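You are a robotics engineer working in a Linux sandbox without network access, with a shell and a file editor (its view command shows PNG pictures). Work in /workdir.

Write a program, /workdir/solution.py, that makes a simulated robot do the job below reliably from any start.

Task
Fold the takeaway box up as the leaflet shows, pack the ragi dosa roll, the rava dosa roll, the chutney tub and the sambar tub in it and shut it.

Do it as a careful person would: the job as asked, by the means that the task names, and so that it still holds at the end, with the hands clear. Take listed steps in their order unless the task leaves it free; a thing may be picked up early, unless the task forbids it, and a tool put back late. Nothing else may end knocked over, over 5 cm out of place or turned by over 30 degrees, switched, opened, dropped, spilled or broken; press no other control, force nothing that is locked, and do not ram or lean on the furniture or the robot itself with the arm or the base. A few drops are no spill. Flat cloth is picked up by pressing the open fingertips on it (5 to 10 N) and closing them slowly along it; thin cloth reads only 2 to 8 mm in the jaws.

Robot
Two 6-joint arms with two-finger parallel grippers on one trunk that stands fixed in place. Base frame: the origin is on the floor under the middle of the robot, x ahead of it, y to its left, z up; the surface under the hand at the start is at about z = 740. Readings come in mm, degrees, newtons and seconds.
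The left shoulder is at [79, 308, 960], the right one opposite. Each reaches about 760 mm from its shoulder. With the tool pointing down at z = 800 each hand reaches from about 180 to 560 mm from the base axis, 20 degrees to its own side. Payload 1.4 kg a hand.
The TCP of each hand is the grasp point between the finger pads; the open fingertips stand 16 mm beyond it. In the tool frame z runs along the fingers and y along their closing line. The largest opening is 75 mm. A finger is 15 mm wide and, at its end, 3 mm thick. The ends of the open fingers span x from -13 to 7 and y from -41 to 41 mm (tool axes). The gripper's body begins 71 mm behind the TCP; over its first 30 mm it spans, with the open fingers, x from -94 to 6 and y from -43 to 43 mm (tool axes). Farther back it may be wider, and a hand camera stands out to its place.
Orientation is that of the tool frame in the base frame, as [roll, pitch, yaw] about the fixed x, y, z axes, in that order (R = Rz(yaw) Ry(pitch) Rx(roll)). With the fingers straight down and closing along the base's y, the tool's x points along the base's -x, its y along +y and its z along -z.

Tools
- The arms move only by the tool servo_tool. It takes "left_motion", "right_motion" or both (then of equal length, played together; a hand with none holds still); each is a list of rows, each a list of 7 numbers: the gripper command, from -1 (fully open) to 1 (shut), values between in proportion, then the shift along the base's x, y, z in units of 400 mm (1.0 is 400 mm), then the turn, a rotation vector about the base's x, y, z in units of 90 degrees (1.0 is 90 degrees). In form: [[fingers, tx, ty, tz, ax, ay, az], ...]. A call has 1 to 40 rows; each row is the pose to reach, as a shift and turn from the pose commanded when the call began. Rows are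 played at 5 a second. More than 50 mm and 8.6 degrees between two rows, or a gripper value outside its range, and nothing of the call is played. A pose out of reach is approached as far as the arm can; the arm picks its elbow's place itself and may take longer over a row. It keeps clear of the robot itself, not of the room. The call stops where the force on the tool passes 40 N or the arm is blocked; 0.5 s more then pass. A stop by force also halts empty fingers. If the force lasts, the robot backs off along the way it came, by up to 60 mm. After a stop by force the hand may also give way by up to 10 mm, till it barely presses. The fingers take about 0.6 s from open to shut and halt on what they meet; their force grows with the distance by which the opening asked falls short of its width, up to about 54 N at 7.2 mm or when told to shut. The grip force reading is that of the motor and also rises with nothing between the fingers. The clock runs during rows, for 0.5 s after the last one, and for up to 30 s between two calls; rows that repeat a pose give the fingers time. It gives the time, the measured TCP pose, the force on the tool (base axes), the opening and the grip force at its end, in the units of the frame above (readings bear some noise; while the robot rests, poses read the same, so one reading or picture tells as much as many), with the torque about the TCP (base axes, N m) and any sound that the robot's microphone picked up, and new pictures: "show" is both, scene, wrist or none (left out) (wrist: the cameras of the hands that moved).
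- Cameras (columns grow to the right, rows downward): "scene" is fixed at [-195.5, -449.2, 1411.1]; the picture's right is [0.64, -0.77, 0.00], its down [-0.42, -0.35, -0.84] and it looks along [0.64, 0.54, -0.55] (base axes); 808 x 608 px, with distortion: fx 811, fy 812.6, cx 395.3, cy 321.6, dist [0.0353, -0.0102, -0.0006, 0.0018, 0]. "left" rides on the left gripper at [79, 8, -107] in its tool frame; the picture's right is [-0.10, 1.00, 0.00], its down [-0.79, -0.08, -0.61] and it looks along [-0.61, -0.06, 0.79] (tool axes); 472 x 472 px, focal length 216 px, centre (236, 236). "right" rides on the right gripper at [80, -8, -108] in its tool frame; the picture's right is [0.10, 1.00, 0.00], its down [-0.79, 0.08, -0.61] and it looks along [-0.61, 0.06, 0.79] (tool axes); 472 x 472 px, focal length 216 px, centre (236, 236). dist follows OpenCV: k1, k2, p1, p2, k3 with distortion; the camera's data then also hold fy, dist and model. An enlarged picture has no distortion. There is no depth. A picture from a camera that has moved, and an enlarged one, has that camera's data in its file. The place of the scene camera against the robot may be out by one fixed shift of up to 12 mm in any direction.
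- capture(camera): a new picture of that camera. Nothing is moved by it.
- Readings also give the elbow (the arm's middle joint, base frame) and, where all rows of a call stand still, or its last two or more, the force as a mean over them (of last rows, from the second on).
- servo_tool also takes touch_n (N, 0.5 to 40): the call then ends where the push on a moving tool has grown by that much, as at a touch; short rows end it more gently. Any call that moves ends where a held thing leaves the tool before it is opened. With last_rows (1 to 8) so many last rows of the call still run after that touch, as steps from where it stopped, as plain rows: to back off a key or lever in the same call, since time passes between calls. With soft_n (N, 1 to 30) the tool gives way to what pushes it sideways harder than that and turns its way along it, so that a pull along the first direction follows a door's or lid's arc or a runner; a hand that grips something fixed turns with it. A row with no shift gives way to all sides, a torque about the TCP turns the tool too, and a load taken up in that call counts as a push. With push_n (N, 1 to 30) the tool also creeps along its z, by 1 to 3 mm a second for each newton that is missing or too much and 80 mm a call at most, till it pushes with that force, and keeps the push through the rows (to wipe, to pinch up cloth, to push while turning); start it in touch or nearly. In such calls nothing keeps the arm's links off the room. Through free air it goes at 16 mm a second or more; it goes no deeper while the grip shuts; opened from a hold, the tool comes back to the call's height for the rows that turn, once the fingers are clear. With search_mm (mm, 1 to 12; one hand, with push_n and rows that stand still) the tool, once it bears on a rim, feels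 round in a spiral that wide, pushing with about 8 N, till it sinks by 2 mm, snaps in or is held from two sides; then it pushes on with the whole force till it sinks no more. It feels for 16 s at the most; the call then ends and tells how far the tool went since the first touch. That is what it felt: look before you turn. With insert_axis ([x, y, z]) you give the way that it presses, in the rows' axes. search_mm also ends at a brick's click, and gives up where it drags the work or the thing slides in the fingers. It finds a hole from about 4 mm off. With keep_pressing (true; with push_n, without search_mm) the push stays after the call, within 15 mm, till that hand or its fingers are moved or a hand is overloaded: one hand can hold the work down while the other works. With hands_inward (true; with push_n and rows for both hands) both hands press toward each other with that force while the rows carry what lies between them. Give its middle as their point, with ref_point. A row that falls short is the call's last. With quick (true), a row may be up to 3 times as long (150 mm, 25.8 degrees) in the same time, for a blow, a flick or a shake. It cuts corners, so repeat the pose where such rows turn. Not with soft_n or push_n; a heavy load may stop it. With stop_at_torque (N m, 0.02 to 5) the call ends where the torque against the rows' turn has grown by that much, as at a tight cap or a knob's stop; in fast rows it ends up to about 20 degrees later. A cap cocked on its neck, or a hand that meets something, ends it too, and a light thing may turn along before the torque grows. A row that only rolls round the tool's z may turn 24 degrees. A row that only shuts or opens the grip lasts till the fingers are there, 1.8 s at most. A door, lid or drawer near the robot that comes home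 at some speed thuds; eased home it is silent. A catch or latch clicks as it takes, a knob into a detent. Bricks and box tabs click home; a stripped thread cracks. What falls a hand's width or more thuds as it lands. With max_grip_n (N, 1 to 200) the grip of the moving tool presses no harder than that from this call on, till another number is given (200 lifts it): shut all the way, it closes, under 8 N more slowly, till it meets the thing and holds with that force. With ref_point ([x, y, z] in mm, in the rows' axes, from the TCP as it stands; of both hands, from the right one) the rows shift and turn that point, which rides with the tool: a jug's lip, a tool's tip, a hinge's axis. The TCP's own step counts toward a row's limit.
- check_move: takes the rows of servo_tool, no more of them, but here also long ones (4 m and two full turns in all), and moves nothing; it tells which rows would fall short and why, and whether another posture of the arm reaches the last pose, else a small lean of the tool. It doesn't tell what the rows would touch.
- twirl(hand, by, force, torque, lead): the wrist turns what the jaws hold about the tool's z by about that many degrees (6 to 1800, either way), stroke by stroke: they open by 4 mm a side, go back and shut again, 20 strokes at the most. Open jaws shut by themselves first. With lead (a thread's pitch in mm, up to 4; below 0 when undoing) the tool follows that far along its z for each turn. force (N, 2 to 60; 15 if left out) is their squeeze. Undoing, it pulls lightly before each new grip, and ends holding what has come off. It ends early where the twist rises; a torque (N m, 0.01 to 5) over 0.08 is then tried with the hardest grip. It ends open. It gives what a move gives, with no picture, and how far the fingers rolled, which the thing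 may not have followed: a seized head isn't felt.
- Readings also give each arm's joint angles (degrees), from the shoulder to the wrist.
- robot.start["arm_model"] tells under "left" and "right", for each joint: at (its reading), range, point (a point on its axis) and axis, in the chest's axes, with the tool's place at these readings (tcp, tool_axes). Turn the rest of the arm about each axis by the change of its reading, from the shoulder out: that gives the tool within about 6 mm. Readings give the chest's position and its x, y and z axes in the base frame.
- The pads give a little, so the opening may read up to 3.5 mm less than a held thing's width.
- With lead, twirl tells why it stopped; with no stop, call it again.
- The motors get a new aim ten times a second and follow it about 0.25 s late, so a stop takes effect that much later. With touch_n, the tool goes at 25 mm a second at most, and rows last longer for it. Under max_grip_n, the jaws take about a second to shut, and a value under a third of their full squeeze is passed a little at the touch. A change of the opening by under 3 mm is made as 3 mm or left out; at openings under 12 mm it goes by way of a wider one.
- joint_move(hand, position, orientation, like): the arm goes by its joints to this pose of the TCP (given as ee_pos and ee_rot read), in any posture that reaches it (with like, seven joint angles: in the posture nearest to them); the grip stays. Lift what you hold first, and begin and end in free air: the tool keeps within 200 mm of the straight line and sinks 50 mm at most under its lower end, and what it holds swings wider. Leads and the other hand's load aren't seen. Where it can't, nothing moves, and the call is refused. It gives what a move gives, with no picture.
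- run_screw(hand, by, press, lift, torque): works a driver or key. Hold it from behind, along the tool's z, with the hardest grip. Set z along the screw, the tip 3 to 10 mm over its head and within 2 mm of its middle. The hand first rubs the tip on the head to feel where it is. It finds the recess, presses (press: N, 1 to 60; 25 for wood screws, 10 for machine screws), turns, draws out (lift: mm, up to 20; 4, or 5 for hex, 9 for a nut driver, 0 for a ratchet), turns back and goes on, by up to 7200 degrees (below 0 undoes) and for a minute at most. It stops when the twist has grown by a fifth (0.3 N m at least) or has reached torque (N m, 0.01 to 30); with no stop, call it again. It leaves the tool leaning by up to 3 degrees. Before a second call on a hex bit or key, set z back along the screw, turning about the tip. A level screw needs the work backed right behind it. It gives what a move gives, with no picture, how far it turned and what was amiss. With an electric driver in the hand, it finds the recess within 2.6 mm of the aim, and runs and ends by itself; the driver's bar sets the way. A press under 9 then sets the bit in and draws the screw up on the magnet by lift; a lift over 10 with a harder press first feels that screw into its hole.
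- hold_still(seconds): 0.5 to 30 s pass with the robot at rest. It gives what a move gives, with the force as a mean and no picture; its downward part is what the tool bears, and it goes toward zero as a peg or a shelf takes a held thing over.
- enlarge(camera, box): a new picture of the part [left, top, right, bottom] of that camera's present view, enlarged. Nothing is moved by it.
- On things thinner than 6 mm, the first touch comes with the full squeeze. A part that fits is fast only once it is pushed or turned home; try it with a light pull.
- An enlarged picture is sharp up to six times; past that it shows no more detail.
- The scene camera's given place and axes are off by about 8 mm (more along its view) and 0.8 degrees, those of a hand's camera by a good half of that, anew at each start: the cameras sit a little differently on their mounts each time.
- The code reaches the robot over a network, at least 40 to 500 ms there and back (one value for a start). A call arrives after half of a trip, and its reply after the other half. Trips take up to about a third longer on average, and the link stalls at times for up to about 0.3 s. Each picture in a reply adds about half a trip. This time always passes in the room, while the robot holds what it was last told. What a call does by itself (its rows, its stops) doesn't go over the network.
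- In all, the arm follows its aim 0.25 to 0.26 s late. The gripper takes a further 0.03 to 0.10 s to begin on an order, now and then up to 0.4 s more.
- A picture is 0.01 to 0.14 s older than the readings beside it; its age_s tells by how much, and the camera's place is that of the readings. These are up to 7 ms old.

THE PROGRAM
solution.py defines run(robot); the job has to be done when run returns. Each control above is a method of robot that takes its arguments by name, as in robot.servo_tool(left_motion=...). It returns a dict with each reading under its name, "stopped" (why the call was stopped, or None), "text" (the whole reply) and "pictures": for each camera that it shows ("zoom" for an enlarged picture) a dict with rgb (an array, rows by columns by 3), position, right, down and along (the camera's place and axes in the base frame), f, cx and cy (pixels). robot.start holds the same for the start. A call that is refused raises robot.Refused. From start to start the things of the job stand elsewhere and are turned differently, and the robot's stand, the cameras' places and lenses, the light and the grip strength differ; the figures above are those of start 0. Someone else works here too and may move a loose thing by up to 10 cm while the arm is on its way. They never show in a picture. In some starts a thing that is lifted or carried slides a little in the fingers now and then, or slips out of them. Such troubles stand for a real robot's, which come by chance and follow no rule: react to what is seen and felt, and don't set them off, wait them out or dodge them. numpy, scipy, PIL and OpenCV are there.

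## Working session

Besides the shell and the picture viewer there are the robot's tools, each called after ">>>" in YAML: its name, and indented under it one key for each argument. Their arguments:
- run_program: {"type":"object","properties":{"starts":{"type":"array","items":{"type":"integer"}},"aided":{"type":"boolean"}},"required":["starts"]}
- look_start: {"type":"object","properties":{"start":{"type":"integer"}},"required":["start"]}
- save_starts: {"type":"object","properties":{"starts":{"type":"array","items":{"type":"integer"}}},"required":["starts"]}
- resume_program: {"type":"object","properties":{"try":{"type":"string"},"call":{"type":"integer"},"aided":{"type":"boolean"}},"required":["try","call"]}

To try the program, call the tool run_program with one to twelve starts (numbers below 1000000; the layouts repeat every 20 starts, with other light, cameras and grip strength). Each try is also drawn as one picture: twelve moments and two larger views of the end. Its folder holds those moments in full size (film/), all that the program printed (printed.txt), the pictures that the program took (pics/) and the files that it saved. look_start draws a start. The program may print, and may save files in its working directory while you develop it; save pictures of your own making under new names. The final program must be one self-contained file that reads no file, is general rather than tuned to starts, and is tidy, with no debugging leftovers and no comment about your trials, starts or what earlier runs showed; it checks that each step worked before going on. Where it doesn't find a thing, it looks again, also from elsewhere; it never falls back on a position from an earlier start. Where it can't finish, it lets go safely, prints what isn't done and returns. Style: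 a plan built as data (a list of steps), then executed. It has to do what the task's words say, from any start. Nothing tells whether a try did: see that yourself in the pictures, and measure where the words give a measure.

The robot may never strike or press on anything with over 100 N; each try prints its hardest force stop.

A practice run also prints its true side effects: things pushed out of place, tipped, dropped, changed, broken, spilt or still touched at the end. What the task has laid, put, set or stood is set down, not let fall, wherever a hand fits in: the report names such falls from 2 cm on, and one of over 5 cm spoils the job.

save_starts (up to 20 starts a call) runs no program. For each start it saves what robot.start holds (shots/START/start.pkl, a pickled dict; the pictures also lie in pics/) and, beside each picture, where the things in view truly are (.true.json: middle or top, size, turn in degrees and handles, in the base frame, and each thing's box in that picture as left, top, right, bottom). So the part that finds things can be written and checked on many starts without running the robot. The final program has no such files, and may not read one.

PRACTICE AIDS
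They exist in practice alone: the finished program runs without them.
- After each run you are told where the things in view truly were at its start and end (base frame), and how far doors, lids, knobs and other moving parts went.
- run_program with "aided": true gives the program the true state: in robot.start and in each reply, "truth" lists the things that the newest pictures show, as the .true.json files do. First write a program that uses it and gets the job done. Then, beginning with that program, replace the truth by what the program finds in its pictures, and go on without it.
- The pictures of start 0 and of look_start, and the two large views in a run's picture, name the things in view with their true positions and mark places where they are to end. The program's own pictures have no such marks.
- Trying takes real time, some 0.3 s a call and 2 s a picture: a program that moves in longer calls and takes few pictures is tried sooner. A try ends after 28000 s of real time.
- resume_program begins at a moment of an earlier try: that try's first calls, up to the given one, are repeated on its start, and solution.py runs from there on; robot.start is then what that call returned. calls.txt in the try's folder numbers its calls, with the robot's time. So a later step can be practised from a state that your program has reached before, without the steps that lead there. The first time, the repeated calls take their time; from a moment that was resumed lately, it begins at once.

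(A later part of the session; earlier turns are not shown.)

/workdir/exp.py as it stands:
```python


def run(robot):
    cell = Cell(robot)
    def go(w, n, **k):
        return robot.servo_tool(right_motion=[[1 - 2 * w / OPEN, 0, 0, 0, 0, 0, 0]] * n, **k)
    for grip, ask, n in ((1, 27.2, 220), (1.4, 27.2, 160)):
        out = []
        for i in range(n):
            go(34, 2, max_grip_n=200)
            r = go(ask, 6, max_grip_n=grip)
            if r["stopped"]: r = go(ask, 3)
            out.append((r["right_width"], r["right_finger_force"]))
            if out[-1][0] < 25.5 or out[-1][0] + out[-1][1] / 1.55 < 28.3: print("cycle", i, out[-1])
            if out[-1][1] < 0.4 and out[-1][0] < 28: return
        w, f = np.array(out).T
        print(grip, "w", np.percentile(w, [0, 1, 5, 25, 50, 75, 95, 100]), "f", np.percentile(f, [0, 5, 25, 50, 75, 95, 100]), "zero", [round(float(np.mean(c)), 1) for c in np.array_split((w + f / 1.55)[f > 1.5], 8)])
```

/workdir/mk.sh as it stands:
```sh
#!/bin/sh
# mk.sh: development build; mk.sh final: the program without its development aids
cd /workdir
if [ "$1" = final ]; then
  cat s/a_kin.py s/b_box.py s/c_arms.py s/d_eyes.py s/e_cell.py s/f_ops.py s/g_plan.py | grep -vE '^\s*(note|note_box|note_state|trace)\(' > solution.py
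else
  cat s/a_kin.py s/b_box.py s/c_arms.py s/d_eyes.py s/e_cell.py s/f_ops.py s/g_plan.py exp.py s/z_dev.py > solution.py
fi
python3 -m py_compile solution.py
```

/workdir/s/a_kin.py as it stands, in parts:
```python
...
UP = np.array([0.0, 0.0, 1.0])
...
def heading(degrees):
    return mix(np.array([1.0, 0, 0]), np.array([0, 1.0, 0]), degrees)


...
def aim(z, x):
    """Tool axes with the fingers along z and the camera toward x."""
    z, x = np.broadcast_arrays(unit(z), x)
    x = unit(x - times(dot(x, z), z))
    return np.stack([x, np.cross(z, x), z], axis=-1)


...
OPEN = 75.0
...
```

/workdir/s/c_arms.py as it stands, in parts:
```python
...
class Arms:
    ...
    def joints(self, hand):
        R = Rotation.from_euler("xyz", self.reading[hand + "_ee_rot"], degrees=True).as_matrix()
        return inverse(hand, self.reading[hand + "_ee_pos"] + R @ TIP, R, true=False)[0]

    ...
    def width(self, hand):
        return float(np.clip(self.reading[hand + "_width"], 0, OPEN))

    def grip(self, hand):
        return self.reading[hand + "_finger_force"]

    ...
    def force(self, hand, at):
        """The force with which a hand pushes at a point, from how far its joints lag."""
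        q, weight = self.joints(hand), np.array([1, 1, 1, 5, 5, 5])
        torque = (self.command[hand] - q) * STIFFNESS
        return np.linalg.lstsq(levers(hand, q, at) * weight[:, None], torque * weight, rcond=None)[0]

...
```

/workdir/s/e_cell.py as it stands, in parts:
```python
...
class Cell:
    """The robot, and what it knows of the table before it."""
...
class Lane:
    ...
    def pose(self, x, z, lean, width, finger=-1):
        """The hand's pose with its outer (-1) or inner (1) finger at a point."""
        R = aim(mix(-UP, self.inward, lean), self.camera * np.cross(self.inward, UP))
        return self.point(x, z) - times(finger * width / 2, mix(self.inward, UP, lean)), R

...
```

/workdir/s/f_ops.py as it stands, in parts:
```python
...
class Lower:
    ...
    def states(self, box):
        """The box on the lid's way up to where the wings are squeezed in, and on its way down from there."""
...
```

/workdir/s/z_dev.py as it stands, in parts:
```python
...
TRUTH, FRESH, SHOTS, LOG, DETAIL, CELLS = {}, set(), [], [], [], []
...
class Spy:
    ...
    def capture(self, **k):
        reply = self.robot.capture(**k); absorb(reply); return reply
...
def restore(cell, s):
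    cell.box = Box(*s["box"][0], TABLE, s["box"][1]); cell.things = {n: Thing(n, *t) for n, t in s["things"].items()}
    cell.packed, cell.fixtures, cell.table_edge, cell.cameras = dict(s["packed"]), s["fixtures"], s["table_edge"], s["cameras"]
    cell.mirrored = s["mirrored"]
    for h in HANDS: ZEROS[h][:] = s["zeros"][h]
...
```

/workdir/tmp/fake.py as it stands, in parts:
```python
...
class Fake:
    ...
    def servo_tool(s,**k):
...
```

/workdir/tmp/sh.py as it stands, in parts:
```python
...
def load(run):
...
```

>>> resume_program:
  try: "086_start115"
  call: 556

```text
start 115: the program ran to its end; ended at 1071 s after 15 calls; force stops 0; side effects: parcel roll broken; picture: runs/092_start115/film.png
truly, at the start (base frame, mm): takeaway box middle [303.0, 106.0, 741.0], turned -169.0 degrees; ragi dosa roll middle [453.0, -520.0, 756.0], turned 41.0 degrees; takeaway box inside top [303.0, 104.0, 743.0], turned -169.0 degrees; rava dosa roll middle [500.0, -482.0, 756.0], turned 38.0 degrees; chutney tub middle [419.0, 357.0, 754.0], turned 10.0 degrees; sambar tub middle [637.0, 362.0, 754.0], turned -13.0 degrees; takeaway box lid middle [350.0, -130.0, 741.0], turned to 0.0 degrees (shut 90.0, open 0.0); takeaway box lid flap middle [372.0, -242.0, 741.0], turned to 0.0 degrees (shut 90.0, open 0.0); takeaway box left side middle [419.0, 129.0, 741.0], turned to 0.0 degrees (shut 90.0, open 0.0); takeaway box left front ear middle [394.0, 249.0, 741.0], turned to -0.0 degrees (shut 90.0, open 0.0); takeaway box front wall middle [279.0, 227.0, 741.0], turned to -0.0 degrees (shut 90.0, open 0.0); takeaway box right lid wing middle [245.0, -155.0, 741.0], turned to 0.0 degrees (shut 90.0, open 0.0); takeaway box wall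 top middle [273.0, 256.0, 741.0], turned to -0.0 degrees (shut 90.0, open 0.0); takeaway box left lid wing middle [457.0, -113.0, 741.0], turned to 0.0 degrees (shut 90.0, open 0.0); takeaway box inner wall middle [267.0, 285.0, 741.0], turned to -0.0 degrees (shut 90.0, open 0.0); takeaway box back wall middle [327.0, -15.0, 741.0], turned to -0.0 degrees (shut 90.0, open 0.0)
truly, at the end (base frame, mm): takeaway box middle [363.0, 1.0, 741.0], turned -82.0 degrees; ragi dosa roll middle [372.0, -53.0, 755.0], turned 98.0 degrees; rava dosa roll middle [500.0, -481.0, 756.0], turned 38.0 degrees; chutney tub middle [418.0, 357.0, 754.0], turned 10.0 degrees; sambar tub middle [637.0, 362.0, 754.0], turned -13.0 degrees; steel dosa platter middle [477.0, -501.0, 744.0], turned 39.0 degrees; takeaway box left side middle [350.0, 91.0, 768.0], turned to 90.3 degrees (shut 90.0, open 0.0); takeaway box left lid wing middle [489.0, 111.0, 876.0], turned to 78.4 degrees (shut 90.0, open 0.0); takeaway box left back ear middle [448.0, 75.0, 768.0], turned to 87.1 degrees (shut 90.0, open 0.0); takeaway box right side middle [376.0, -90.0, 768.0], turned to 89.7 degrees (shut 90.0, open 0.0); takeaway box right lid wing middle [515.0, -70.0, 876.0], turned to 76.5 degrees (shut 90.0, open 0.0); takeaway box wall top middle [270.0, -13.0, 794.0], turned to 90.8 degrees (shut 90.0, open 0.0); takeaway box front wall middle [267.0, -13.0, 768.0], turned to 89.5 degrees (shut 90.0, open 0.0); takeaway box right back ear middle [464.0, -48.0, 768.0], turned to 89.4 degrees (shut 90.0, open 0.0); takeaway box lid middle [521.0, 23.0, 867.0], turned to 28.8 degrees (shut 90.0, open 0.0); takeaway box lid flap middle [530.0, 25.0, 969.0], turned to 64.9 degrees (shut 90.0, open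 0.0)
truly, parts that move: takeaway box lid turns from 90 (shut) to 0 (open) degrees: 0 at the start, 0 to 28.8 on the way, 28.8 at the end; takeaway box lid flap turns from 90 (shut) to 0 (open) degrees: 0 at the start, 0 to 64.9 on the way, 64.9 at the end; takeaway box left side turns from 90 (shut) to 0 (open) degrees: 0 at the start, 0 to 90.3 on the way, 90.3 at the end; takeaway box left front ear turns from 90 (shut) to 0 (open) degrees: -0 at the start, -0 to -0 on the way, -0 at the end; takeaway box front wall turns from 90 (shut) to 0 (open) degrees: -0 at the start, -0 to 89.5 on the way, 89.5 at the end; takeaway box right lid wing turns from 90 (shut) to 0 (open) degrees: 0 at the start, 0 to 76.5 on the way, 76.5 at the end; takeaway box wall top turns from 90 (shut) to 0 (open) degrees: -0 at the start, -0 to 90.8 on the way, 90.8 at the end; takeaway box left lid wing turns from 90 (shut) to 0 (open) degrees: 0 at the start, 0 to 78.4 on the way, 78.4 at the end
cycle 6 (27.2, 0.0)
```

```bash
cd /workdir; cat > tmp/gripexp.py <<'E'


def run(robot):
    cell = Cell(robot)
    def go(w, n, dz=0, **k):
        return robot.servo_tool(right_motion=[[1 - 2 * w / OPEN, 0, 0, dz / 400 * ((n - i + 1) % 2), 0, 0, 0] for i in range(n)], **k)
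    for name, strategy, n in CASES:
        out = []
        for i in range(n):
            go(34, 2, max_grip_n=200)
            r = strategy(go)
            if r["stopped"]: r = robot.hold_still(seconds=0.8)
            out.append((r["right_width"], r["right_finger_force"]))
            if out[-1][0] < 25.5 or out[-1][0] + out[-1][1] / 1.55 < 28.3: print("cycle", i, out[-1], end="; ")
            if out[-1][0] + out[-1][1] / 1.55 < 27.5: break
        w, f = np.array(out).T
        print(name, len(w), "w", np.percentile(w, [0, 1, 5, 25, 50, 75, 95, 100]), "f", np.percentile(f, [0, 5, 25, 50, 75, 95, 100]), "zero", [round(float(np.mean(c)), 1) for c in np.array_split((w + f / 1.55)[f > 1.5], 8)])
        if len(w) < n: return
E
cp tmp/gripexp.py exp.py; cat >> exp.py <<'E'
CASES = [("shut1", lambda go: go(0, 4, max_grip_n=1), 200), ("shut2", lambda go: go(0, 4, max_grip_n=2), 200)]
E
./mk.sh
```

```text
(no output)
```

>>> resume_program:
  try: "086_start115"
  call: 556

```text
start 115: the program ran to its end; ended at 1174 s after 86 calls; force stops 0; side effects: parcel roll broken; parcel roll is still touched; picture: runs/093_start115/film.png
truly, at the start (base frame, mm): takeaway box middle [303.0, 106.0, 741.0], turned -169.0 degrees; ragi dosa roll middle [453.0, -520.0, 756.0], turned 41.0 degrees; takeaway box inside top [303.0, 104.0, 743.0], turned -169.0 degrees; rava dosa roll middle [500.0, -482.0, 756.0], turned 38.0 degrees; chutney tub middle [419.0, 357.0, 754.0], turned 10.0 degrees; sambar tub middle [637.0, 362.0, 754.0], turned -13.0 degrees; takeaway box lid middle [350.0, -130.0, 741.0], turned to 0.0 degrees (shut 90.0, open 0.0); takeaway box lid flap middle [372.0, -242.0, 741.0], turned to 0.0 degrees (shut 90.0, open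 0.0); takeaway box left side middle [419.0, 129.0, 741.0], turned to 0.0 degrees (shut 90.0, open 0.0); takeaway box left front ear middle [394.0, 249.0, 741.0], turned to -0.0 degrees (shut 90.0, open 0.0); takeaway box front wall middle [279.0, 227.0, 741.0], turned to -0.0 degrees (shut 90.0, open 0.0); takeaway box right lid wing middle [245.0, -155.0, 741.0], turned to 0.0 degrees (shut 90.0, open 0.0); takeaway box wall top middle [273.0, 256.0, 741.0], turned to -0.0 degrees (shut 90.0, open 0.0); takeaway box left lid wing middle [457.0, -113.0, 741.0], turned to 0.0 degrees (shut 90.0, open 0.0); takeaway box inner wall middle [267.0, 285.0, 741.0], turned to -0.0 degrees (shut 90.0, open 0.0); takeaway box back wall middle [327.0, -15.0, 741.0], turned to -0.0 degrees (shut 90.0, open 0.0)
truly, at the end (base frame, mm): takeaway box middle [363.0, 1.0, 741.0], turned -82.0 degrees; ragi dosa roll middle [372.0, -53.0, 755.0], turned 98.0 degrees; rava dosa roll middle [499.0, -481.0, 756.0], turned 38.0 degrees; chutney tub middle [418.0, 357.0, 754.0], turned 10.0 degrees; sambar tub middle [637.0, 362.0, 754.0], turned -13.0 degrees; steel dosa platter middle [477.0, -501.0, 744.0], turned 39.0 degrees; takeaway box left side middle [350.0, 91.0, 768.0], turned to 90.3 degrees (shut 90.0, open 0.0); takeaway box left lid wing middle [489.0, 111.0, 876.0], turned to 78.4 degrees (shut 90.0, open 0.0); takeaway box left back ear middle [448.0, 75.0, 768.0], turned to 87.1 degrees (shut 90.0, open 0.0); takeaway box right side middle [376.0, -90.0, 768.0], turned to 89.7 degrees (shut 90.0, open 0.0); takeaway box right lid wing middle [515.0, -70.0, 876.0], turned to 76.5 degrees (shut 90.0, open 0.0); takeaway box wall top middle [270.0, -13.0, 794.0], turned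 to 90.8 degrees (shut 90.0, open 0.0); takeaway box front wall middle [267.0, -13.0, 768.0], turned to 89.5 degrees (shut 90.0, open 0.0); takeaway box right back ear middle [464.0, -48.0, 768.0], turned to 89.4 degrees (shut 90.0, open 0.0); takeaway box lid middle [521.0, 23.0, 867.0], turned to 28.8 degrees (shut 90.0, open 0.0); takeaway box lid flap middle [530.0, 25.0, 969.0], turned to 64.9 degrees (shut 90.0, open 0.0)
truly, parts that move: takeaway box lid turns from 90 (shut) to 0 (open) degrees: 0 at the start, 0 to 28.8 on the way, 28.8 at the end; takeaway box lid flap turns from 90 (shut) to 0 (open) degrees: 0 at the start, 0 to 64.9 on the way, 64.9 at the end; takeaway box left side turns from 90 (shut) to 0 (open) degrees: 0 at the start, 0 to 90.3 on the way, 90.3 at the end; takeaway box left front ear turns from 90 (shut) to 0 (open) degrees: -0 at the start, -0 to -0 on the way, -0 at the end; takeaway box front wall turns from 90 (shut) to 0 (open) degrees: -0 at the start, -0 to 89.5 on the way, 89.5 at the end; takeaway box right lid wing turns from 90 (shut) to 0 (open) degrees: 0 at the start, 0 to 76.5 on the way, 76.5 at the end; takeaway box wall top turns from 90 (shut) to 0 (open) degrees: -0 at the start, -0 to 90.8 on the way, 90.8 at the end; takeaway box left lid wing turns from 90 (shut) to 0 (open) degrees: 0 at the start, 0 to 78.4 on the way, 78.4 at the end
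cycle 24 (27.2, 1.5); cycle 30 (27.7, 0.5); cycle 31 (27.2, 1.4); cycle 39 (27.2, 1.6); cycle 41 (23.9, 20.2); cycle 42 (25.3, 1.7); shut1 43 w [23.9 24.5 26.3 27.4 28.1 30.2 30.8 31. ] f [ 0.4  0.7  1.2  1.4  1.7  4.9 20.2] zero [31.5, 30.0, 33.9, 28.7, 28.5, 28.4, 36.9, 26.4]
```

```bash
cd /workdir; cat > exp.py <<'E'


def run(robot):
    cell = Cell(robot)
    def go(w, n, dz=0, **k):
        return robot.servo_tool(right_motion=[[1 - 2 * w / OPEN, 0, 0, dz / 400, 0, 0, 0]] * n, **k)
    r = robot.check_move(right_motion=[[0, 0, 0, 0.01, 0, 0, 0]])
    print(list(r))
    if "right_width" not in r:
        r = robot.enlarge(camera="right", box=[0, 0, 20, 20]); print(list(r))
    def sample(n):
        out = []
        for _ in range(n):
            r = robot.check_move(right_motion=[[0, 0, 0, 0.01, 0, 0, 0]])
            if "right_width" not in r: r = robot.capture(camera="right")
            out.append(r)
        return out
    for i in range(7):
        t = go(34, 2, -1, max_grip_n=200)["t"]
        rs = [go(27.2, 1, 1)] + sample(7)
        print(" ".join(f"{r['t'] - t:.1f}:{r['right_width']:.1f}/{r['right_finger_force']:.0f}" + ("!" if r.get("stopped") else "") for r in rs))
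E
./mk.sh
```

```text
(no output)
```

>>> resume_program:
  try: "086_start115"
  call: 556

```text
start 115: the program crashed; ended at 1053 s after 18 calls; force stops 0; side effects: parcel roll is still touched; picture: runs/094_start115/film.png
truly, at the start (base frame, mm): takeaway box middle [303.0, 106.0, 741.0], turned -169.0 degrees; ragi dosa roll middle [453.0, -520.0, 756.0], turned 41.0 degrees; takeaway box inside top [303.0, 104.0, 743.0], turned -169.0 degrees; rava dosa roll middle [500.0, -482.0, 756.0], turned 38.0 degrees; chutney tub middle [419.0, 357.0, 754.0], turned 10.0 degrees; sambar tub middle [637.0, 362.0, 754.0], turned -13.0 degrees; takeaway box lid middle [350.0, -130.0, 741.0], turned to 0.0 degrees (shut 90.0, open 0.0); takeaway box lid flap middle [372.0, -242.0, 741.0], turned to 0.0 degrees (shut 90.0, open 0.0); takeaway box left side middle [419.0, 129.0, 741.0], turned to 0.0 degrees (shut 90.0, open 0.0); takeaway box left front ear middle [394.0, 249.0, 741.0], turned to -0.0 degrees (shut 90.0, open 0.0); takeaway box front wall middle [279.0, 227.0, 741.0], turned to -0.0 degrees (shut 90.0, open 0.0); takeaway box right lid wing middle [245.0, -155.0, 741.0], turned to 0.0 degrees (shut 90.0, open 0.0); takeaway box wall top middle [273.0, 256.0, 741.0], turned to -0.0 degrees (shut 90.0, open 0.0); takeaway box left lid wing middle [457.0, -113.0, 741.0], turned to 0.0 degrees (shut 90.0, open 0.0); takeaway box inner wall middle [267.0, 285.0, 741.0], turned to -0.0 degrees (shut 90.0, open 0.0); takeaway box back wall middle [327.0, -15.0, 741.0], turned to -0.0 degrees (shut 90.0, open 0.0)
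truly, at the end (base frame, mm): takeaway box middle [363.0, 1.0, 741.0], turned -82.0 degrees; ragi dosa roll middle [372.0, -53.0, 755.0], turned 98.0 degrees; rava dosa roll middle [500.0, -481.0, 756.0], turned 38.0 degrees; chutney tub middle [418.0, 357.0, 754.0], turned 10.0 degrees; sambar tub middle [637.0, 362.0, 754.0], turned -13.0 degrees; steel dosa platter middle [477.0, -501.0, 744.0], turned 39.0 degrees; takeaway box left side middle [350.0, 91.0, 768.0], turned to 90.3 degrees (shut 90.0, open 0.0); takeaway box left lid wing middle [489.0, 111.0, 876.0], turned to 78.4 degrees (shut 90.0, open 0.0); takeaway box left back ear middle [448.0, 75.0, 768.0], turned to 87.1 degrees (shut 90.0, open 0.0); takeaway box right side middle [376.0, -90.0, 768.0], turned to 89.7 degrees (shut 90.0, open 0.0); takeaway box right lid wing middle [515.0, -70.0, 876.0], turned to 76.5 degrees (shut 90.0, open 0.0); takeaway box wall top middle [270.0, -13.0, 794.0], turned to 90.8 degrees (shut 90.0, open 0.0); takeaway box front wall middle [267.0, -13.0, 768.0], turned to 89.5 degrees (shut 90.0, open 0.0); takeaway box right back ear middle [464.0, -48.0, 768.0], turned to 89.4 degrees (shut 90.0, open 0.0); takeaway box lid middle [521.0, 23.0, 867.0], turned to 28.8 degrees (shut 90.0, open 0.0); takeaway box lid flap middle [530.0, 25.0, 969.0], turned to 64.9 degrees (shut 90.0, open 0.0)
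truly, parts that move: takeaway box lid turns from 90 (shut) to 0 (open) degrees: 0 at the start, 0 to 28.8 on the way, 28.8 at the end; takeaway box lid flap turns from 90 (shut) to 0 (open) degrees: 0 at the start, 0 to 64.9 on the way, 64.9 at the end; takeaway box left side turns from 90 (shut) to 0 (open) degrees: 0 at the start, 0 to 90.3 on the way, 90.3 at the end; takeaway box left front ear turns from 90 (shut) to 0 (open) degrees: -0 at the start, -0 to -0 on the way, -0 at the end; takeaway box front wall turns from 90 (shut) to 0 (open) degrees: -0 at the start, -0 to 89.5 on the way, 89.5 at the end; takeaway box right lid wing turns from 90 (shut) to 0 (open) degrees: 0 at the start, 0 to 76.5 on the way, 76.5 at the end; takeaway box wall top turns from 90 (shut) to 0 (open) degrees: -0 at the start, -0 to 90.8 on the way, 90.8 at the end; takeaway box left lid wing turns from 90 (shut) to 0 (open) degrees: 0 at the start, 0 to 78.4 on the way, 78.4 at the end
['stopped', 'text', 'every row is in reach', 'pictures']
['stopped', 'text', '16.00 times; it has an f, cx and cy of its own', 'pictures']
Traceback (most recent call last):
  File "solution.py", line 2331, in run
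    _run(robot)
    ~~~~^^^^^^^
  File "solution.py", line 2252, in run
    print(" ".join(f"{r['t'] - t:.1f}:{r['right_width']:.1f}/{r['right_finger_force']:.0f}" + ("!" if r.get("stopped") else "") for r in rs))
          ~~~~~~~~^^^^^^^^^^^^^^^^^^^^^^^^^^^^^^^^^^^^^^^^^^^^^^^^^^^^^^^^^^^^^^^^^^^^^^^^^^^^^^^^^^^^^^^^^^^^^^^^^^^^^^^^^^^^^^^^^^^^^^^^^^
  File "solution.py", line 2252, in <genexpr>
    print(" ".join(f"{r['t'] - t:.1f}:{r['right_width']:.1f}/{r['right_finger_force']:.0f}" + ("!" if r.get("stopped") else "") for r in rs))
                      ~^^^^^
KeyError: 't'
```

```bash
cd /workdir; cat > exp.py <<'E'


def run(robot):
    cell = Cell(robot)
    def go(w, n, dz=0, **k):
        return robot.servo_tool(right_motion=[[1 - 2 * w / OPEN, 0, 0, dz * (i + 1) / n / 400, 0, 0, 0] for i in range(n)], **k)
    show = lambda r: f"{r['right_width']:.1f}/{r['right_finger_force']:.0f}" + ("!" if r["stopped"] else "")
    go(34, 4, 50, max_grip_n=200)
    for n, count in ((1, 50), (2, 50), (3, 30), (5, 30)):
        out = []
        for i in range(count):
            t = go(34, 3, -1)["t"]
            r = go(27.2, n, 1)
            out.append(show(r) + ">" + show(robot.hold_still(seconds=0.6))[:4])
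        print("air", n, f"{r['t'] - t:.1f}s", dict(collections.Counter(out)))
    go(44, 3); go(44, 5, -50)
    for n, count in ((1, 20), (2, 10), (3, 10), (5, 10)):
        out = []
        for i in range(count):
            t = go(34, 3, -1)["t"]
            r = go(27.2, n, 1)
            time.sleep(1.2)
            out.append(show(r) + ">" + show(robot.hold_still(seconds=0.6)))
        print("roll", n, *out)
import time
E
./mk.sh
```

```text
(no output)
```

>>> resume_program:
  try: "086_start115"
  call: 556

```text
start 115: the program ran to its end; ended at 1950 s after 633 calls; force stops 0; side effects: parcel roll broken; picture: runs/095_start115/film.png
truly, at the start (base frame, mm): takeaway box middle [303.0, 106.0, 741.0], turned -169.0 degrees; ragi dosa roll middle [453.0, -520.0, 756.0], turned 41.0 degrees; takeaway box inside top [303.0, 104.0, 743.0], turned -169.0 degrees; rava dosa roll middle [500.0, -482.0, 756.0], turned 38.0 degrees; chutney tub middle [419.0, 357.0, 754.0], turned 10.0 degrees; sambar tub middle [637.0, 362.0, 754.0], turned -13.0 degrees; takeaway box lid middle [350.0, -130.0, 741.0], turned to 0.0 degrees (shut 90.0, open 0.0); takeaway box lid flap middle [372.0, -242.0, 741.0], turned to 0.0 degrees (shut 90.0, open 0.0); takeaway box left side middle [419.0, 129.0, 741.0], turned to 0.0 degrees (shut 90.0, open 0.0); takeaway box left front ear middle [394.0, 249.0, 741.0], turned to -0.0 degrees (shut 90.0, open 0.0); takeaway box front wall middle [279.0, 227.0, 741.0], turned to -0.0 degrees (shut 90.0, open 0.0); takeaway box right lid wing middle [245.0, -155.0, 741.0], turned to 0.0 degrees (shut 90.0, open 0.0); takeaway box wall top middle [273.0, 256.0, 741.0], turned to -0.0 degrees (shut 90.0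, open 0.0); takeaway box left lid wing middle [457.0, -113.0, 741.0], turned to 0.0 degrees (shut 90.0, open 0.0); takeaway box inner wall middle [267.0, 285.0, 741.0], turned to -0.0 degrees (shut 90.0, open 0.0); takeaway box back wall middle [327.0, -15.0, 741.0], turned to -0.0 degrees (shut 90.0, open 0.0)
truly, at the end (base frame, mm): takeaway box middle [363.0, 1.0, 741.0], turned -82.0 degrees; ragi dosa roll middle [372.0, -53.0, 755.0], turned 98.0 degrees; rava dosa roll middle [501.0, -484.0, 756.0], turned 38.0 degrees; chutney tub middle [418.0, 357.0, 754.0], turned 10.0 degrees; sambar tub middle [637.0, 362.0, 754.0], turned -13.0 degrees; steel dosa platter middle [477.0, -501.0, 744.0], turned 39.0 degrees; takeaway box left side middle [350.0, 91.0, 768.0], turned to 90.3 degrees (shut 90.0, open 0.0); takeaway box left lid wing middle [489.0, 111.0, 876.0], turned to 78.4 degrees (shut 90.0, open 0.0); takeaway box left back ear middle [448.0, 75.0, 768.0], turned to 87.1 degrees (shut 90.0, open 0.0); takeaway box right side middle [376.0, -90.0, 768.0], turned to 89.7 degrees (shut 90.0, open 0.0); takeaway box wall top middle [270.0, -13.0, 794.0], turned to 90.8 degrees (shut 90.0, open 0.0); takeaway box right lid wing middle [515.0, -70.0, 876.0], turned to 76.5 degrees (shut 90.0, open 0.0); takeaway box front wall middle [267.0, -13.0, 768.0], turned to 89.5 degrees (shut 90.0, open 0.0); takeaway box lid middle [521.0, 23.0, 867.0], turned to 28.8 degrees (shut 90.0, open 0.0); takeaway box right back ear middle [464.0, -48.0, 768.0], turned to 89.4 degrees (shut 90.0, open 0.0); takeaway box lid flap middle [530.0, 25.0, 969.0], turned to 64.9 degrees (shut 90.0, open 0.0)
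truly, parts that move: takeaway box lid turns from 90 (shut) to 0 (open) degrees: 0 at the start, 0 to 28.8 on the way, 28.8 at the end; takeaway box lid flap turns from 90 (shut) to 0 (open) degrees: 0 at the start, 0 to 64.9 on the way, 64.9 at the end; takeaway box left side turns from 90 (shut) to 0 (open) degrees: 0 at the start, 0 to 90.3 on the way, 90.3 at the end; takeaway box left front ear turns from 90 (shut) to 0 (open) degrees: -0 at the start, -0 to -0 on the way, -0 at the end; takeaway box front wall turns from 90 (shut) to 0 (open) degrees: -0 at the start, -0 to 89.5 on the way, 89.5 at the end; takeaway box right lid wing turns from 90 (shut) to 0 (open) degrees: 0 at the start, 0 to 76.5 on the way, 76.5 at the end; takeaway box wall top turns from 90 (shut) to 0 (open) degrees: -0 at the start, -0 to 90.8 on the way, 90.8 at the end; takeaway box left lid wing turns from 90 (shut) to 0 (open) degrees: 0 at the start, 0 to 78.4 on the way, 78.4 at the end
air 1 0.9s {'27.0/0>27.0': 50}
air 2 1.0s {'27.0/0>27.0': 50}
air 3 1.6s {'27.0/0>27.0': 30}
air 5 1.7s {'27.0/0>27.0': 30}
roll 1 27.7/4>27.7/4 26.4/6!>26.4/6 25.5/6!>25.5/6 26.4/4!>26.4/4 26.4/3!>26.4/4 26.4/4!>26.4/4 26.6/3!>26.6/4 27.6/0!>27.6/0 27.6/0>27.6/0 27.6/0>27.6/0 27.6/0>27.6/0 27.6/0>27.6/0 27.6/0>27.6/0 27.6/0>27.6/0 27.6/0>27.6/0 27.6/0>27.6/0 27.6/0>27.6/0 27.6/0>27.6/0 27.6/0>27.6/0 27.6/0>27.6/0
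roll 2 27.6/0>27.6/0 27.6/0>27.6/0 27.6/0>27.6/0 27.6/0>27.6/0 27.6/0>27.6/0 27.6/0>27.6/0 27.6/0>27.6/0 27.6/0>27.6/0 27.6/0>27.6/0 27.6/0>27.6/0
roll 3 27.6/0>27.6/0 27.6/0>27.6/0 27.6/0>27.7/0 27.7/0>27.7/0 27.7/0>27.7/0 27.7/0>27.7/0 27.7/0>27.7/0 27.7/0>27.7/0 27.7/0>27.7/0 27.7/0>27.7/0
roll 5 27.7/0>27.7/0 27.7/0>27.7/0 27.7/0>27.7/0 27.7/0>27.7/0 27.7/0>27.7/0 27.7/0>27.7/0 27.7/0>27.7/0 27.7/0>27.7/0 27.7/0>27.7/0 27.7/0>27.7/0
```

```bash
cd /workdir; cp tmp/gripexp.py exp.py; cat >> exp.py <<'E'
CASES = [("29.2", lambda go: go(29.2, 4), 120), ("28.6", lambda go: go(28.6, 4), 150), ("28.0", lambda go: go(28.0, 4), 150)]
E
./mk.sh
```

```text
(no output)
```

>>> resume_program:
  try: "086_start115"
  call: 556

```text
start 115: the program ran to its end; ended at 2266 s after 862 calls; force stops 0; side effects: parcel roll broken; picture: runs/096_start115/film.png
truly, at the start (base frame, mm): takeaway box middle [303.0, 106.0, 741.0], turned -169.0 degrees; ragi dosa roll middle [453.0, -520.0, 756.0], turned 41.0 degrees; takeaway box inside top [303.0, 104.0, 743.0], turned -169.0 degrees; rava dosa roll middle [500.0, -482.0, 756.0], turned 38.0 degrees; chutney tub middle [419.0, 357.0, 754.0], turned 10.0 degrees; sambar tub middle [637.0, 362.0, 754.0], turned -13.0 degrees; takeaway box lid middle [350.0, -130.0, 741.0], turned to 0.0 degrees (shut 90.0, open 0.0); takeaway box lid flap middle [372.0, -242.0, 741.0], turned to 0.0 degrees (shut 90.0, open 0.0); takeaway box left side middle [419.0, 129.0, 741.0], turned to 0.0 degrees (shut 90.0, open 0.0); takeaway box left front ear middle [394.0, 249.0, 741.0], turned to -0.0 degrees (shut 90.0, open 0.0); takeaway box front wall middle [279.0, 227.0, 741.0], turned to -0.0 degrees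 (shut 90.0, open 0.0); takeaway box right lid wing middle [245.0, -155.0, 741.0], turned to 0.0 degrees (shut 90.0, open 0.0); takeaway box wall top middle [273.0, 256.0, 741.0], turned to -0.0 degrees (shut 90.0, open 0.0); takeaway box left lid wing middle [457.0, -113.0, 741.0], turned to 0.0 degrees (shut 90.0, open 0.0); takeaway box inner wall middle [267.0, 285.0, 741.0], turned to -0.0 degrees (shut 90.0, open 0.0); takeaway box back wall middle [327.0, -15.0, 741.0], turned to -0.0 degrees (shut 90.0, open 0.0)
truly, at the end (base frame, mm): takeaway box middle [363.0, 1.0, 741.0], turned -82.0 degrees; ragi dosa roll middle [372.0, -53.0, 755.0], turned 98.0 degrees; rava dosa roll middle [501.0, -481.0, 756.0], turned 38.0 degrees; chutney tub middle [418.0, 357.0, 754.0], turned 10.0 degrees; sambar tub middle [637.0, 362.0, 754.0], turned -13.0 degrees; steel dosa platter middle [477.0, -501.0, 744.0], turned 39.0 degrees; takeaway box left side middle [350.0, 91.0, 768.0], turned to 90.3 degrees (shut 90.0, open 0.0); takeaway box left lid wing middle [489.0, 111.0, 876.0], turned to 78.4 degrees (shut 90.0, open 0.0); takeaway box left back ear middle [448.0, 75.0, 768.0], turned to 87.1 degrees (shut 90.0, open 0.0); takeaway box right side middle [376.0, -90.0, 768.0], turned to 89.7 degrees (shut 90.0, open 0.0); takeaway box right lid wing middle [515.0, -70.0, 876.0], turned to 76.5 degrees (shut 90.0, open 0.0); takeaway box wall top middle [270.0, -13.0, 794.0], turned to 90.8 degrees (shut 90.0, open 0.0); takeaway box front wall middle [267.0, -13.0, 768.0], turned to 89.5 degrees (shut 90.0, open 0.0); takeaway box right back ear middle [464.0, -48.0, 768.0], turned to 89.4 degrees (shut 90.0, open 0.0); takeaway box lid middle [521.0, 23.0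, 867.0], turned to 28.8 degrees (shut 90.0, open 0.0); takeaway box lid flap middle [530.0, 25.0, 969.0], turned to 64.9 degrees (shut 90.0, open 0.0)
truly, parts that move: takeaway box lid turns from 90 (shut) to 0 (open) degrees: 0 at the start, 0 to 28.8 on the way, 28.8 at the end; takeaway box lid flap turns from 90 (shut) to 0 (open) degrees: 0 at the start, 0 to 64.9 on the way, 64.9 at the end; takeaway box left side turns from 90 (shut) to 0 (open) degrees: 0 at the start, 0 to 90.3 on the way, 90.3 at the end; takeaway box left front ear turns from 90 (shut) to 0 (open) degrees: -0 at the start, -0 to -0 on the way, -0 at the end; takeaway box front wall turns from 90 (shut) to 0 (open) degrees: -0 at the start, -0 to 89.5 on the way, 89.5 at the end; takeaway box right lid wing turns from 90 (shut) to 0 (open) degrees: 0 at the start, 0 to 76.5 on the way, 76.5 at the end; takeaway box wall top turns from 90 (shut) to 0 (open) degrees: -0 at the start, -0 to 90.8 on the way, 90.8 at the end; takeaway box left lid wing turns from 90 (shut) to 0 (open) degrees: 0 at the start, 0 to 78.4 on the way, 78.4 at the end
29.2 120 w [27.9 28.1 28.1 29.3 29.4 29.4 29.4 29.4] f [0.  0.  0.  0.1 0.2 3.  3.4] zero [30.4, 30.2, 30.2, 30.1, 30.3, 30.3, 30.3, 30.3]
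  return _methods._mean(a, axis=axis, dtype=dtype,
  ret = ret.dtype.type(ret / rcount)
28.6 150 w [28.3 28.3 28.5 28.5 28.5 28.7 28.7 28.7] f [0.  0.  0.  0.1 0.1 0.2 0.2] zero [nan, nan, nan, nan, nan, nan, nan, nan]
cycle 0 (27.7, 0.0); cycle 1 (27.7, 0.3); cycle 2 (27.7, 0.0); cycle 3 (27.7, 0.3); cycle 5 (27.9, 0.1); cycle 6 (27.9, 0.3); cycle 7 (28.1, 0.0); cycle 8 (28.1, 0.2); cycle 11 (28.1, 0.0); cycle 104 (27.6, 0.4); cycle 105 (27.6, 0.6); cycle 106 (27.7, 0.5); cycle 107 (27.7, 0.1); cycle 108 (27.7, 0.2); cycle 110 (27.9, 0.4); cycle 111 (27.9, 0.4); cycle 113 (28.1, 0.3); cycle 114 (28.1, 0.1); 28.0 150 w [27.6 27.6 27.7 28.3 28.3 28.3 28.3 28.5] f [0.  0.  0.  0.1 0.1 0.5 1. ] zero [nan, nan, nan, nan, nan, nan, nan, nan]
```

```bash
cd /workdir; cat > exp.py <<'E'


def run(robot):
    cell = Cell(robot)
    restore(cell, [s for n, _, s in pickle.load(open("/workdir/runs/086_start115/states.pkl", "rb")) if n == 550][0])
    arms, hand = cell.arms, "right"
    arms.command[hand] = arms.joints(hand)
    tip, R = arms.pose(hand)
    arms.jaws[hand] = 34
    def show():
        t = TRUTH.get("rava dosa roll", {})
        p = arms.pose(hand)[0]
        return f"z{p[2] - 744:.0f} F{-arms.force(hand, p)[2]:.1f} {arms.width(hand):.1f}/{arms.grip(hand):.1f}"
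    R = aim(-UP, heading(38 + 90) * np.sign(R[:, 0] @ heading(128)))
    arms.go(hand, (tip + UP * 40, None, 40), (None, R), (tip,), rest=2)
    arms.go(hand, (None, None, 32.5), rest=3); print(show())
    arms.go(hand, (None, None, 36), rest=3)
    for w in (29.5, 28.5, 27.5):
        arms.go(hand, (tip + UP * 35,), rest=2)
        arms.go(hand, (None, None, w), rest=3)
        out = []
        for z in range(18, -7, -3):
            arms.go(hand, (tip + UP * z,), rest=1)
            out.append(show())
            if -arms.force(hand, arms.pose(hand)[0])[2] > 9: break
        print(w, " | ".join(out), TRUTH["rava dosa roll"]["centre"])
        arms.go(hand, (tip + UP * 20,), step=10, rest=2); print("  up", show(), TRUTH["rava dosa roll"]["centre"], TRUTH["rava dosa roll"]["tilt"])
        if arms.grip(hand) > 1: arms.go(hand, (tip,), step=10, rest=2)
        arms.go(hand, (None, None, 36), rest=3)
E
./mk.sh
```

```text
(no output)
```

>>> resume_program:
  try: "086_start115"
  call: 556
  aided: true

```text
start 115: the program ran to its end; ended at 1100 s after 42 calls; force stops 0; side effects: none; picture: runs/097_start115/film.png
truly, at the start (base frame, mm): takeaway box middle [303.0, 106.0, 741.0], turned -169.0 degrees; ragi dosa roll middle [453.0, -520.0, 756.0], turned 41.0 degrees; takeaway box inside top [303.0, 104.0, 743.0], turned -169.0 degrees; rava dosa roll middle [500.0, -482.0, 756.0], turned 38.0 degrees; chutney tub middle [419.0, 357.0, 754.0], turned 10.0 degrees; sambar tub middle [637.0, 362.0, 754.0], turned -13.0 degrees; takeaway box lid middle [350.0, -130.0, 741.0], turned to 0.0 degrees (shut 90.0, open 0.0); takeaway box lid flap middle [372.0, -242.0, 741.0], turned to 0.0 degrees (shut 90.0, open 0.0); takeaway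 box left side middle [419.0, 129.0, 741.0], turned to 0.0 degrees (shut 90.0, open 0.0); takeaway box left front ear middle [394.0, 249.0, 741.0], turned to -0.0 degrees (shut 90.0, open 0.0); takeaway box front wall middle [279.0, 227.0, 741.0], turned to -0.0 degrees (shut 90.0, open 0.0); takeaway box right lid wing middle [245.0, -155.0, 741.0], turned to 0.0 degrees (shut 90.0, open 0.0); takeaway box wall top middle [273.0, 256.0, 741.0], turned to -0.0 degrees (shut 90.0, open 0.0); takeaway box left lid wing middle [457.0, -113.0, 741.0], turned to 0.0 degrees (shut 90.0, open 0.0); takeaway box inner wall middle [267.0, 285.0, 741.0], turned to -0.0 degrees (shut 90.0, open 0.0); takeaway box back wall middle [327.0, -15.0, 741.0], turned to -0.0 degrees (shut 90.0, open 0.0)
truly, at the end (base frame, mm): takeaway box middle [363.0, 1.0, 741.0], turned -82.0 degrees; ragi dosa roll middle [372.0, -53.0, 755.0], turned 98.0 degrees; rava dosa roll middle [498.0, -482.0, 756.0], turned 37.0 degrees; chutney tub middle [418.0, 357.0, 754.0], turned 10.0 degrees; sambar tub middle [637.0, 362.0, 754.0], turned -13.0 degrees; steel dosa platter middle [477.0, -500.0, 744.0], turned 39.0 degrees; takeaway box left side middle [350.0, 91.0, 768.0], turned to 90.3 degrees (shut 90.0, open 0.0); takeaway box left lid wing middle [489.0, 111.0, 876.0], turned to 78.4 degrees (shut 90.0, open 0.0); takeaway box left back ear middle [448.0, 75.0, 768.0], turned to 87.1 degrees (shut 90.0, open 0.0); takeaway box wall top middle [270.0, -13.0, 794.0], turned to 90.8 degrees (shut 90.0, open 0.0); takeaway box right lid wing middle [515.0, -70.0, 876.0], turned to 76.5 degrees (shut 90.0, open 0.0); takeaway box front wall middle [267.0, -13.0, 768.0], turned to 89.5 degrees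 (shut 90.0, open 0.0); takeaway box lid middle [521.0, 23.0, 867.0], turned to 28.8 degrees (shut 90.0, open 0.0); takeaway box lid flap middle [530.0, 25.0, 969.0], turned to 64.9 degrees (shut 90.0, open 0.0); takeaway box right back ear middle [464.0, -48.0, 768.0], turned to 89.4 degrees (shut 90.0, open 0.0); takeaway box back wall middle [477.0, 17.0, 760.0], turned to 44.9 degrees (shut 90.0, open 0.0)
truly, parts that move: takeaway box lid turns from 90 (shut) to 0 (open) degrees: 0 at the start, 0 to 28.8 on the way, 28.8 at the end; takeaway box lid flap turns from 90 (shut) to 0 (open) degrees: 0 at the start, 0 to 64.9 on the way, 64.9 at the end; takeaway box left side turns from 90 (shut) to 0 (open) degrees: 0 at the start, 0 to 90.3 on the way, 90.3 at the end; takeaway box left front ear turns from 90 (shut) to 0 (open) degrees: -0 at the start, -0 to -0 on the way, -0 at the end; takeaway box front wall turns from 90 (shut) to 0 (open) degrees: -0 at the start, -0 to 89.5 on the way, 89.5 at the end; takeaway box right lid wing turns from 90 (shut) to 0 (open) degrees: 0 at the start, 0 to 76.5 on the way, 76.5 at the end; takeaway box wall top turns from 90 (shut) to 0 (open) degrees: -0 at the start, -0 to 90.8 on the way, 90.8 at the end; takeaway box left lid wing turns from 90 (shut) to 0 (open) degrees: 0 at the start, 0 to 78.4 on the way, 78.4 at the end
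z11 F0.7 32.1/0.1
29.5 z30 F1.8 29.1/0.0 | z27 F1.7 29.1/0.0 | z23 F0.8 29.1/0.0 | z21 F1.1 29.1/0.2 | z18 F1.1 29.3/0.5 | z17 F2.8 29.3/1.1 | z16 F4.4 29.3/1.3 | z14 F5.7 29.3/1.8 | z14 F8.1 29.3/1.8 [498.0, -483.0, 755.0]
  up z27 F-2.8 29.1/0.1 [498.0, -483.0, 756.0] 0
28.5 z31 F2.4 27.9/0.1 | z28 F2.2 27.9/0.1 | z23 F0.9 27.9/0.0 | z21 F1.3 27.9/0.0 | z18 F1.7 28.1/0.1 | z17 F3.2 28.1/0.7 | z17 F5.4 28.1/0.5 | z15 F6.5 28.3/1.7 | z15 F8.8 28.3/1.8 [498.0, -482.0, 755.0]
  up z29 F-0.7 27.9/0.0 [498.0, -482.0, 756.0] 0
27.5 z29 F0.9 27.0/0.1 | z25 F0.3 27.0/0.1 | z23 F0.4 27.0/0.0 | z20 F0.6 27.2/0.0 | z18 F1.8 27.2/0.8 | z17 F3.5 27.2/1.1 | z16 F4.7 27.4/1.4 | z14 F5.7 27.6/2.2 | z14 F7.9 27.6/2.0 [498.0, -482.0, 754.0]
  up z27 F-2.5 27.0/0.0 [498.0, -482.0, 756.0] 0
```

```bash
cd /workdir; ls; wc -l s/*.py; cat mk.sh; cat exp.py | head -50
```

```text
__pycache__
exp.py
log.pkl
mk.sh
old
ops.py
pics
runs
s
s_bak1
s_bak10
s_bak2
s_bak3
s_bak4
s_bak5
s_bak6
s_bak7
s_bak8
s_bak9
shots
solution.py
src
start0
tmp
   192 s/a_kin.py
   103 s/b_box.py
   141 s/c_arms.py
   410 s/d_eyes.py
   422 s/e_cell.py
   837 s/f_ops.py
   126 s/g_plan.py
    82 s/z_dev.py
  2313 total
#!/bin/sh
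# mk.sh: development build; mk.sh final: the program without its development aids
cd /workdir
if [ "$1" = final ]; then
  cat s/a_kin.py s/b_box.py s/c_arms.py s/d_eyes.py s/e_cell.py s/f_ops.py s/g_plan.py | grep -vE '^\s*(note|note_box|note_state|trace)\(' > solution.py
else
  cat s/a_kin.py s/b_box.py s/c_arms.py s/d_eyes.py s/e_cell.py s/f_ops.py s/g_plan.py exp.py s/z_dev.py > solution.py
fi
python3 -m py_compile solution.py


def run(robot):
    cell = Cell(robot)
    restore(cell, [s for n, _, s in pickle.load(open("/workdir/runs/086_start115/states.pkl", "rb")) if n == 550][0])
    arms, hand = cell.arms, "right"
    arms.command[hand] = arms.joints(hand)
    tip, R = arms.pose(hand)
    arms.jaws[hand] = 34
    def show():
        t = TRUTH.get("rava dosa roll", {})
        p = arms.pose(hand)[0]
        return f"z{p[2] - 744:.0f} F{-arms.force(hand, p)[2]:.1f} {arms.width(hand):.1f}/{arms.grip(hand):.1f}"
    R = aim(-UP, heading(38 + 90) * np.sign(R[:, 0] @ heading(128)))
    arms.go(hand, (tip + UP * 40, None, 40), (None, R), (tip,), rest=2)
    arms.go(hand, (None, None, 32.5), rest=3); print(show())
    arms.go(hand, (None, None, 36), rest=3)
    for w in (29.5, 28.5, 27.5):
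        arms.go(hand, (tip + UP * 35,), rest=2)
        arms.go(hand, (None, None, w), rest=3)
        out = []
        for z in range(18, -7, -3):
            arms.go(hand, (tip + UP * z,), rest=1)
            out.append(show())
            if -arms.force(hand, arms.pose(hand)[0])[2] > 9: break
        print(w, " | ".join(out), TRUTH["rava dosa roll"]["centre"])
        arms.go(hand, (tip + UP * 20,), step=10, rest=2); print("  up", show(), TRUTH["rava dosa roll"]["centre"], TRUTH["rava dosa roll"]["tilt"])
        if arms.grip(hand) > 1: arms.go(hand, (tip,), step=10, rest=2)
        arms.go(hand, (None, None, 36), rest=3)
```

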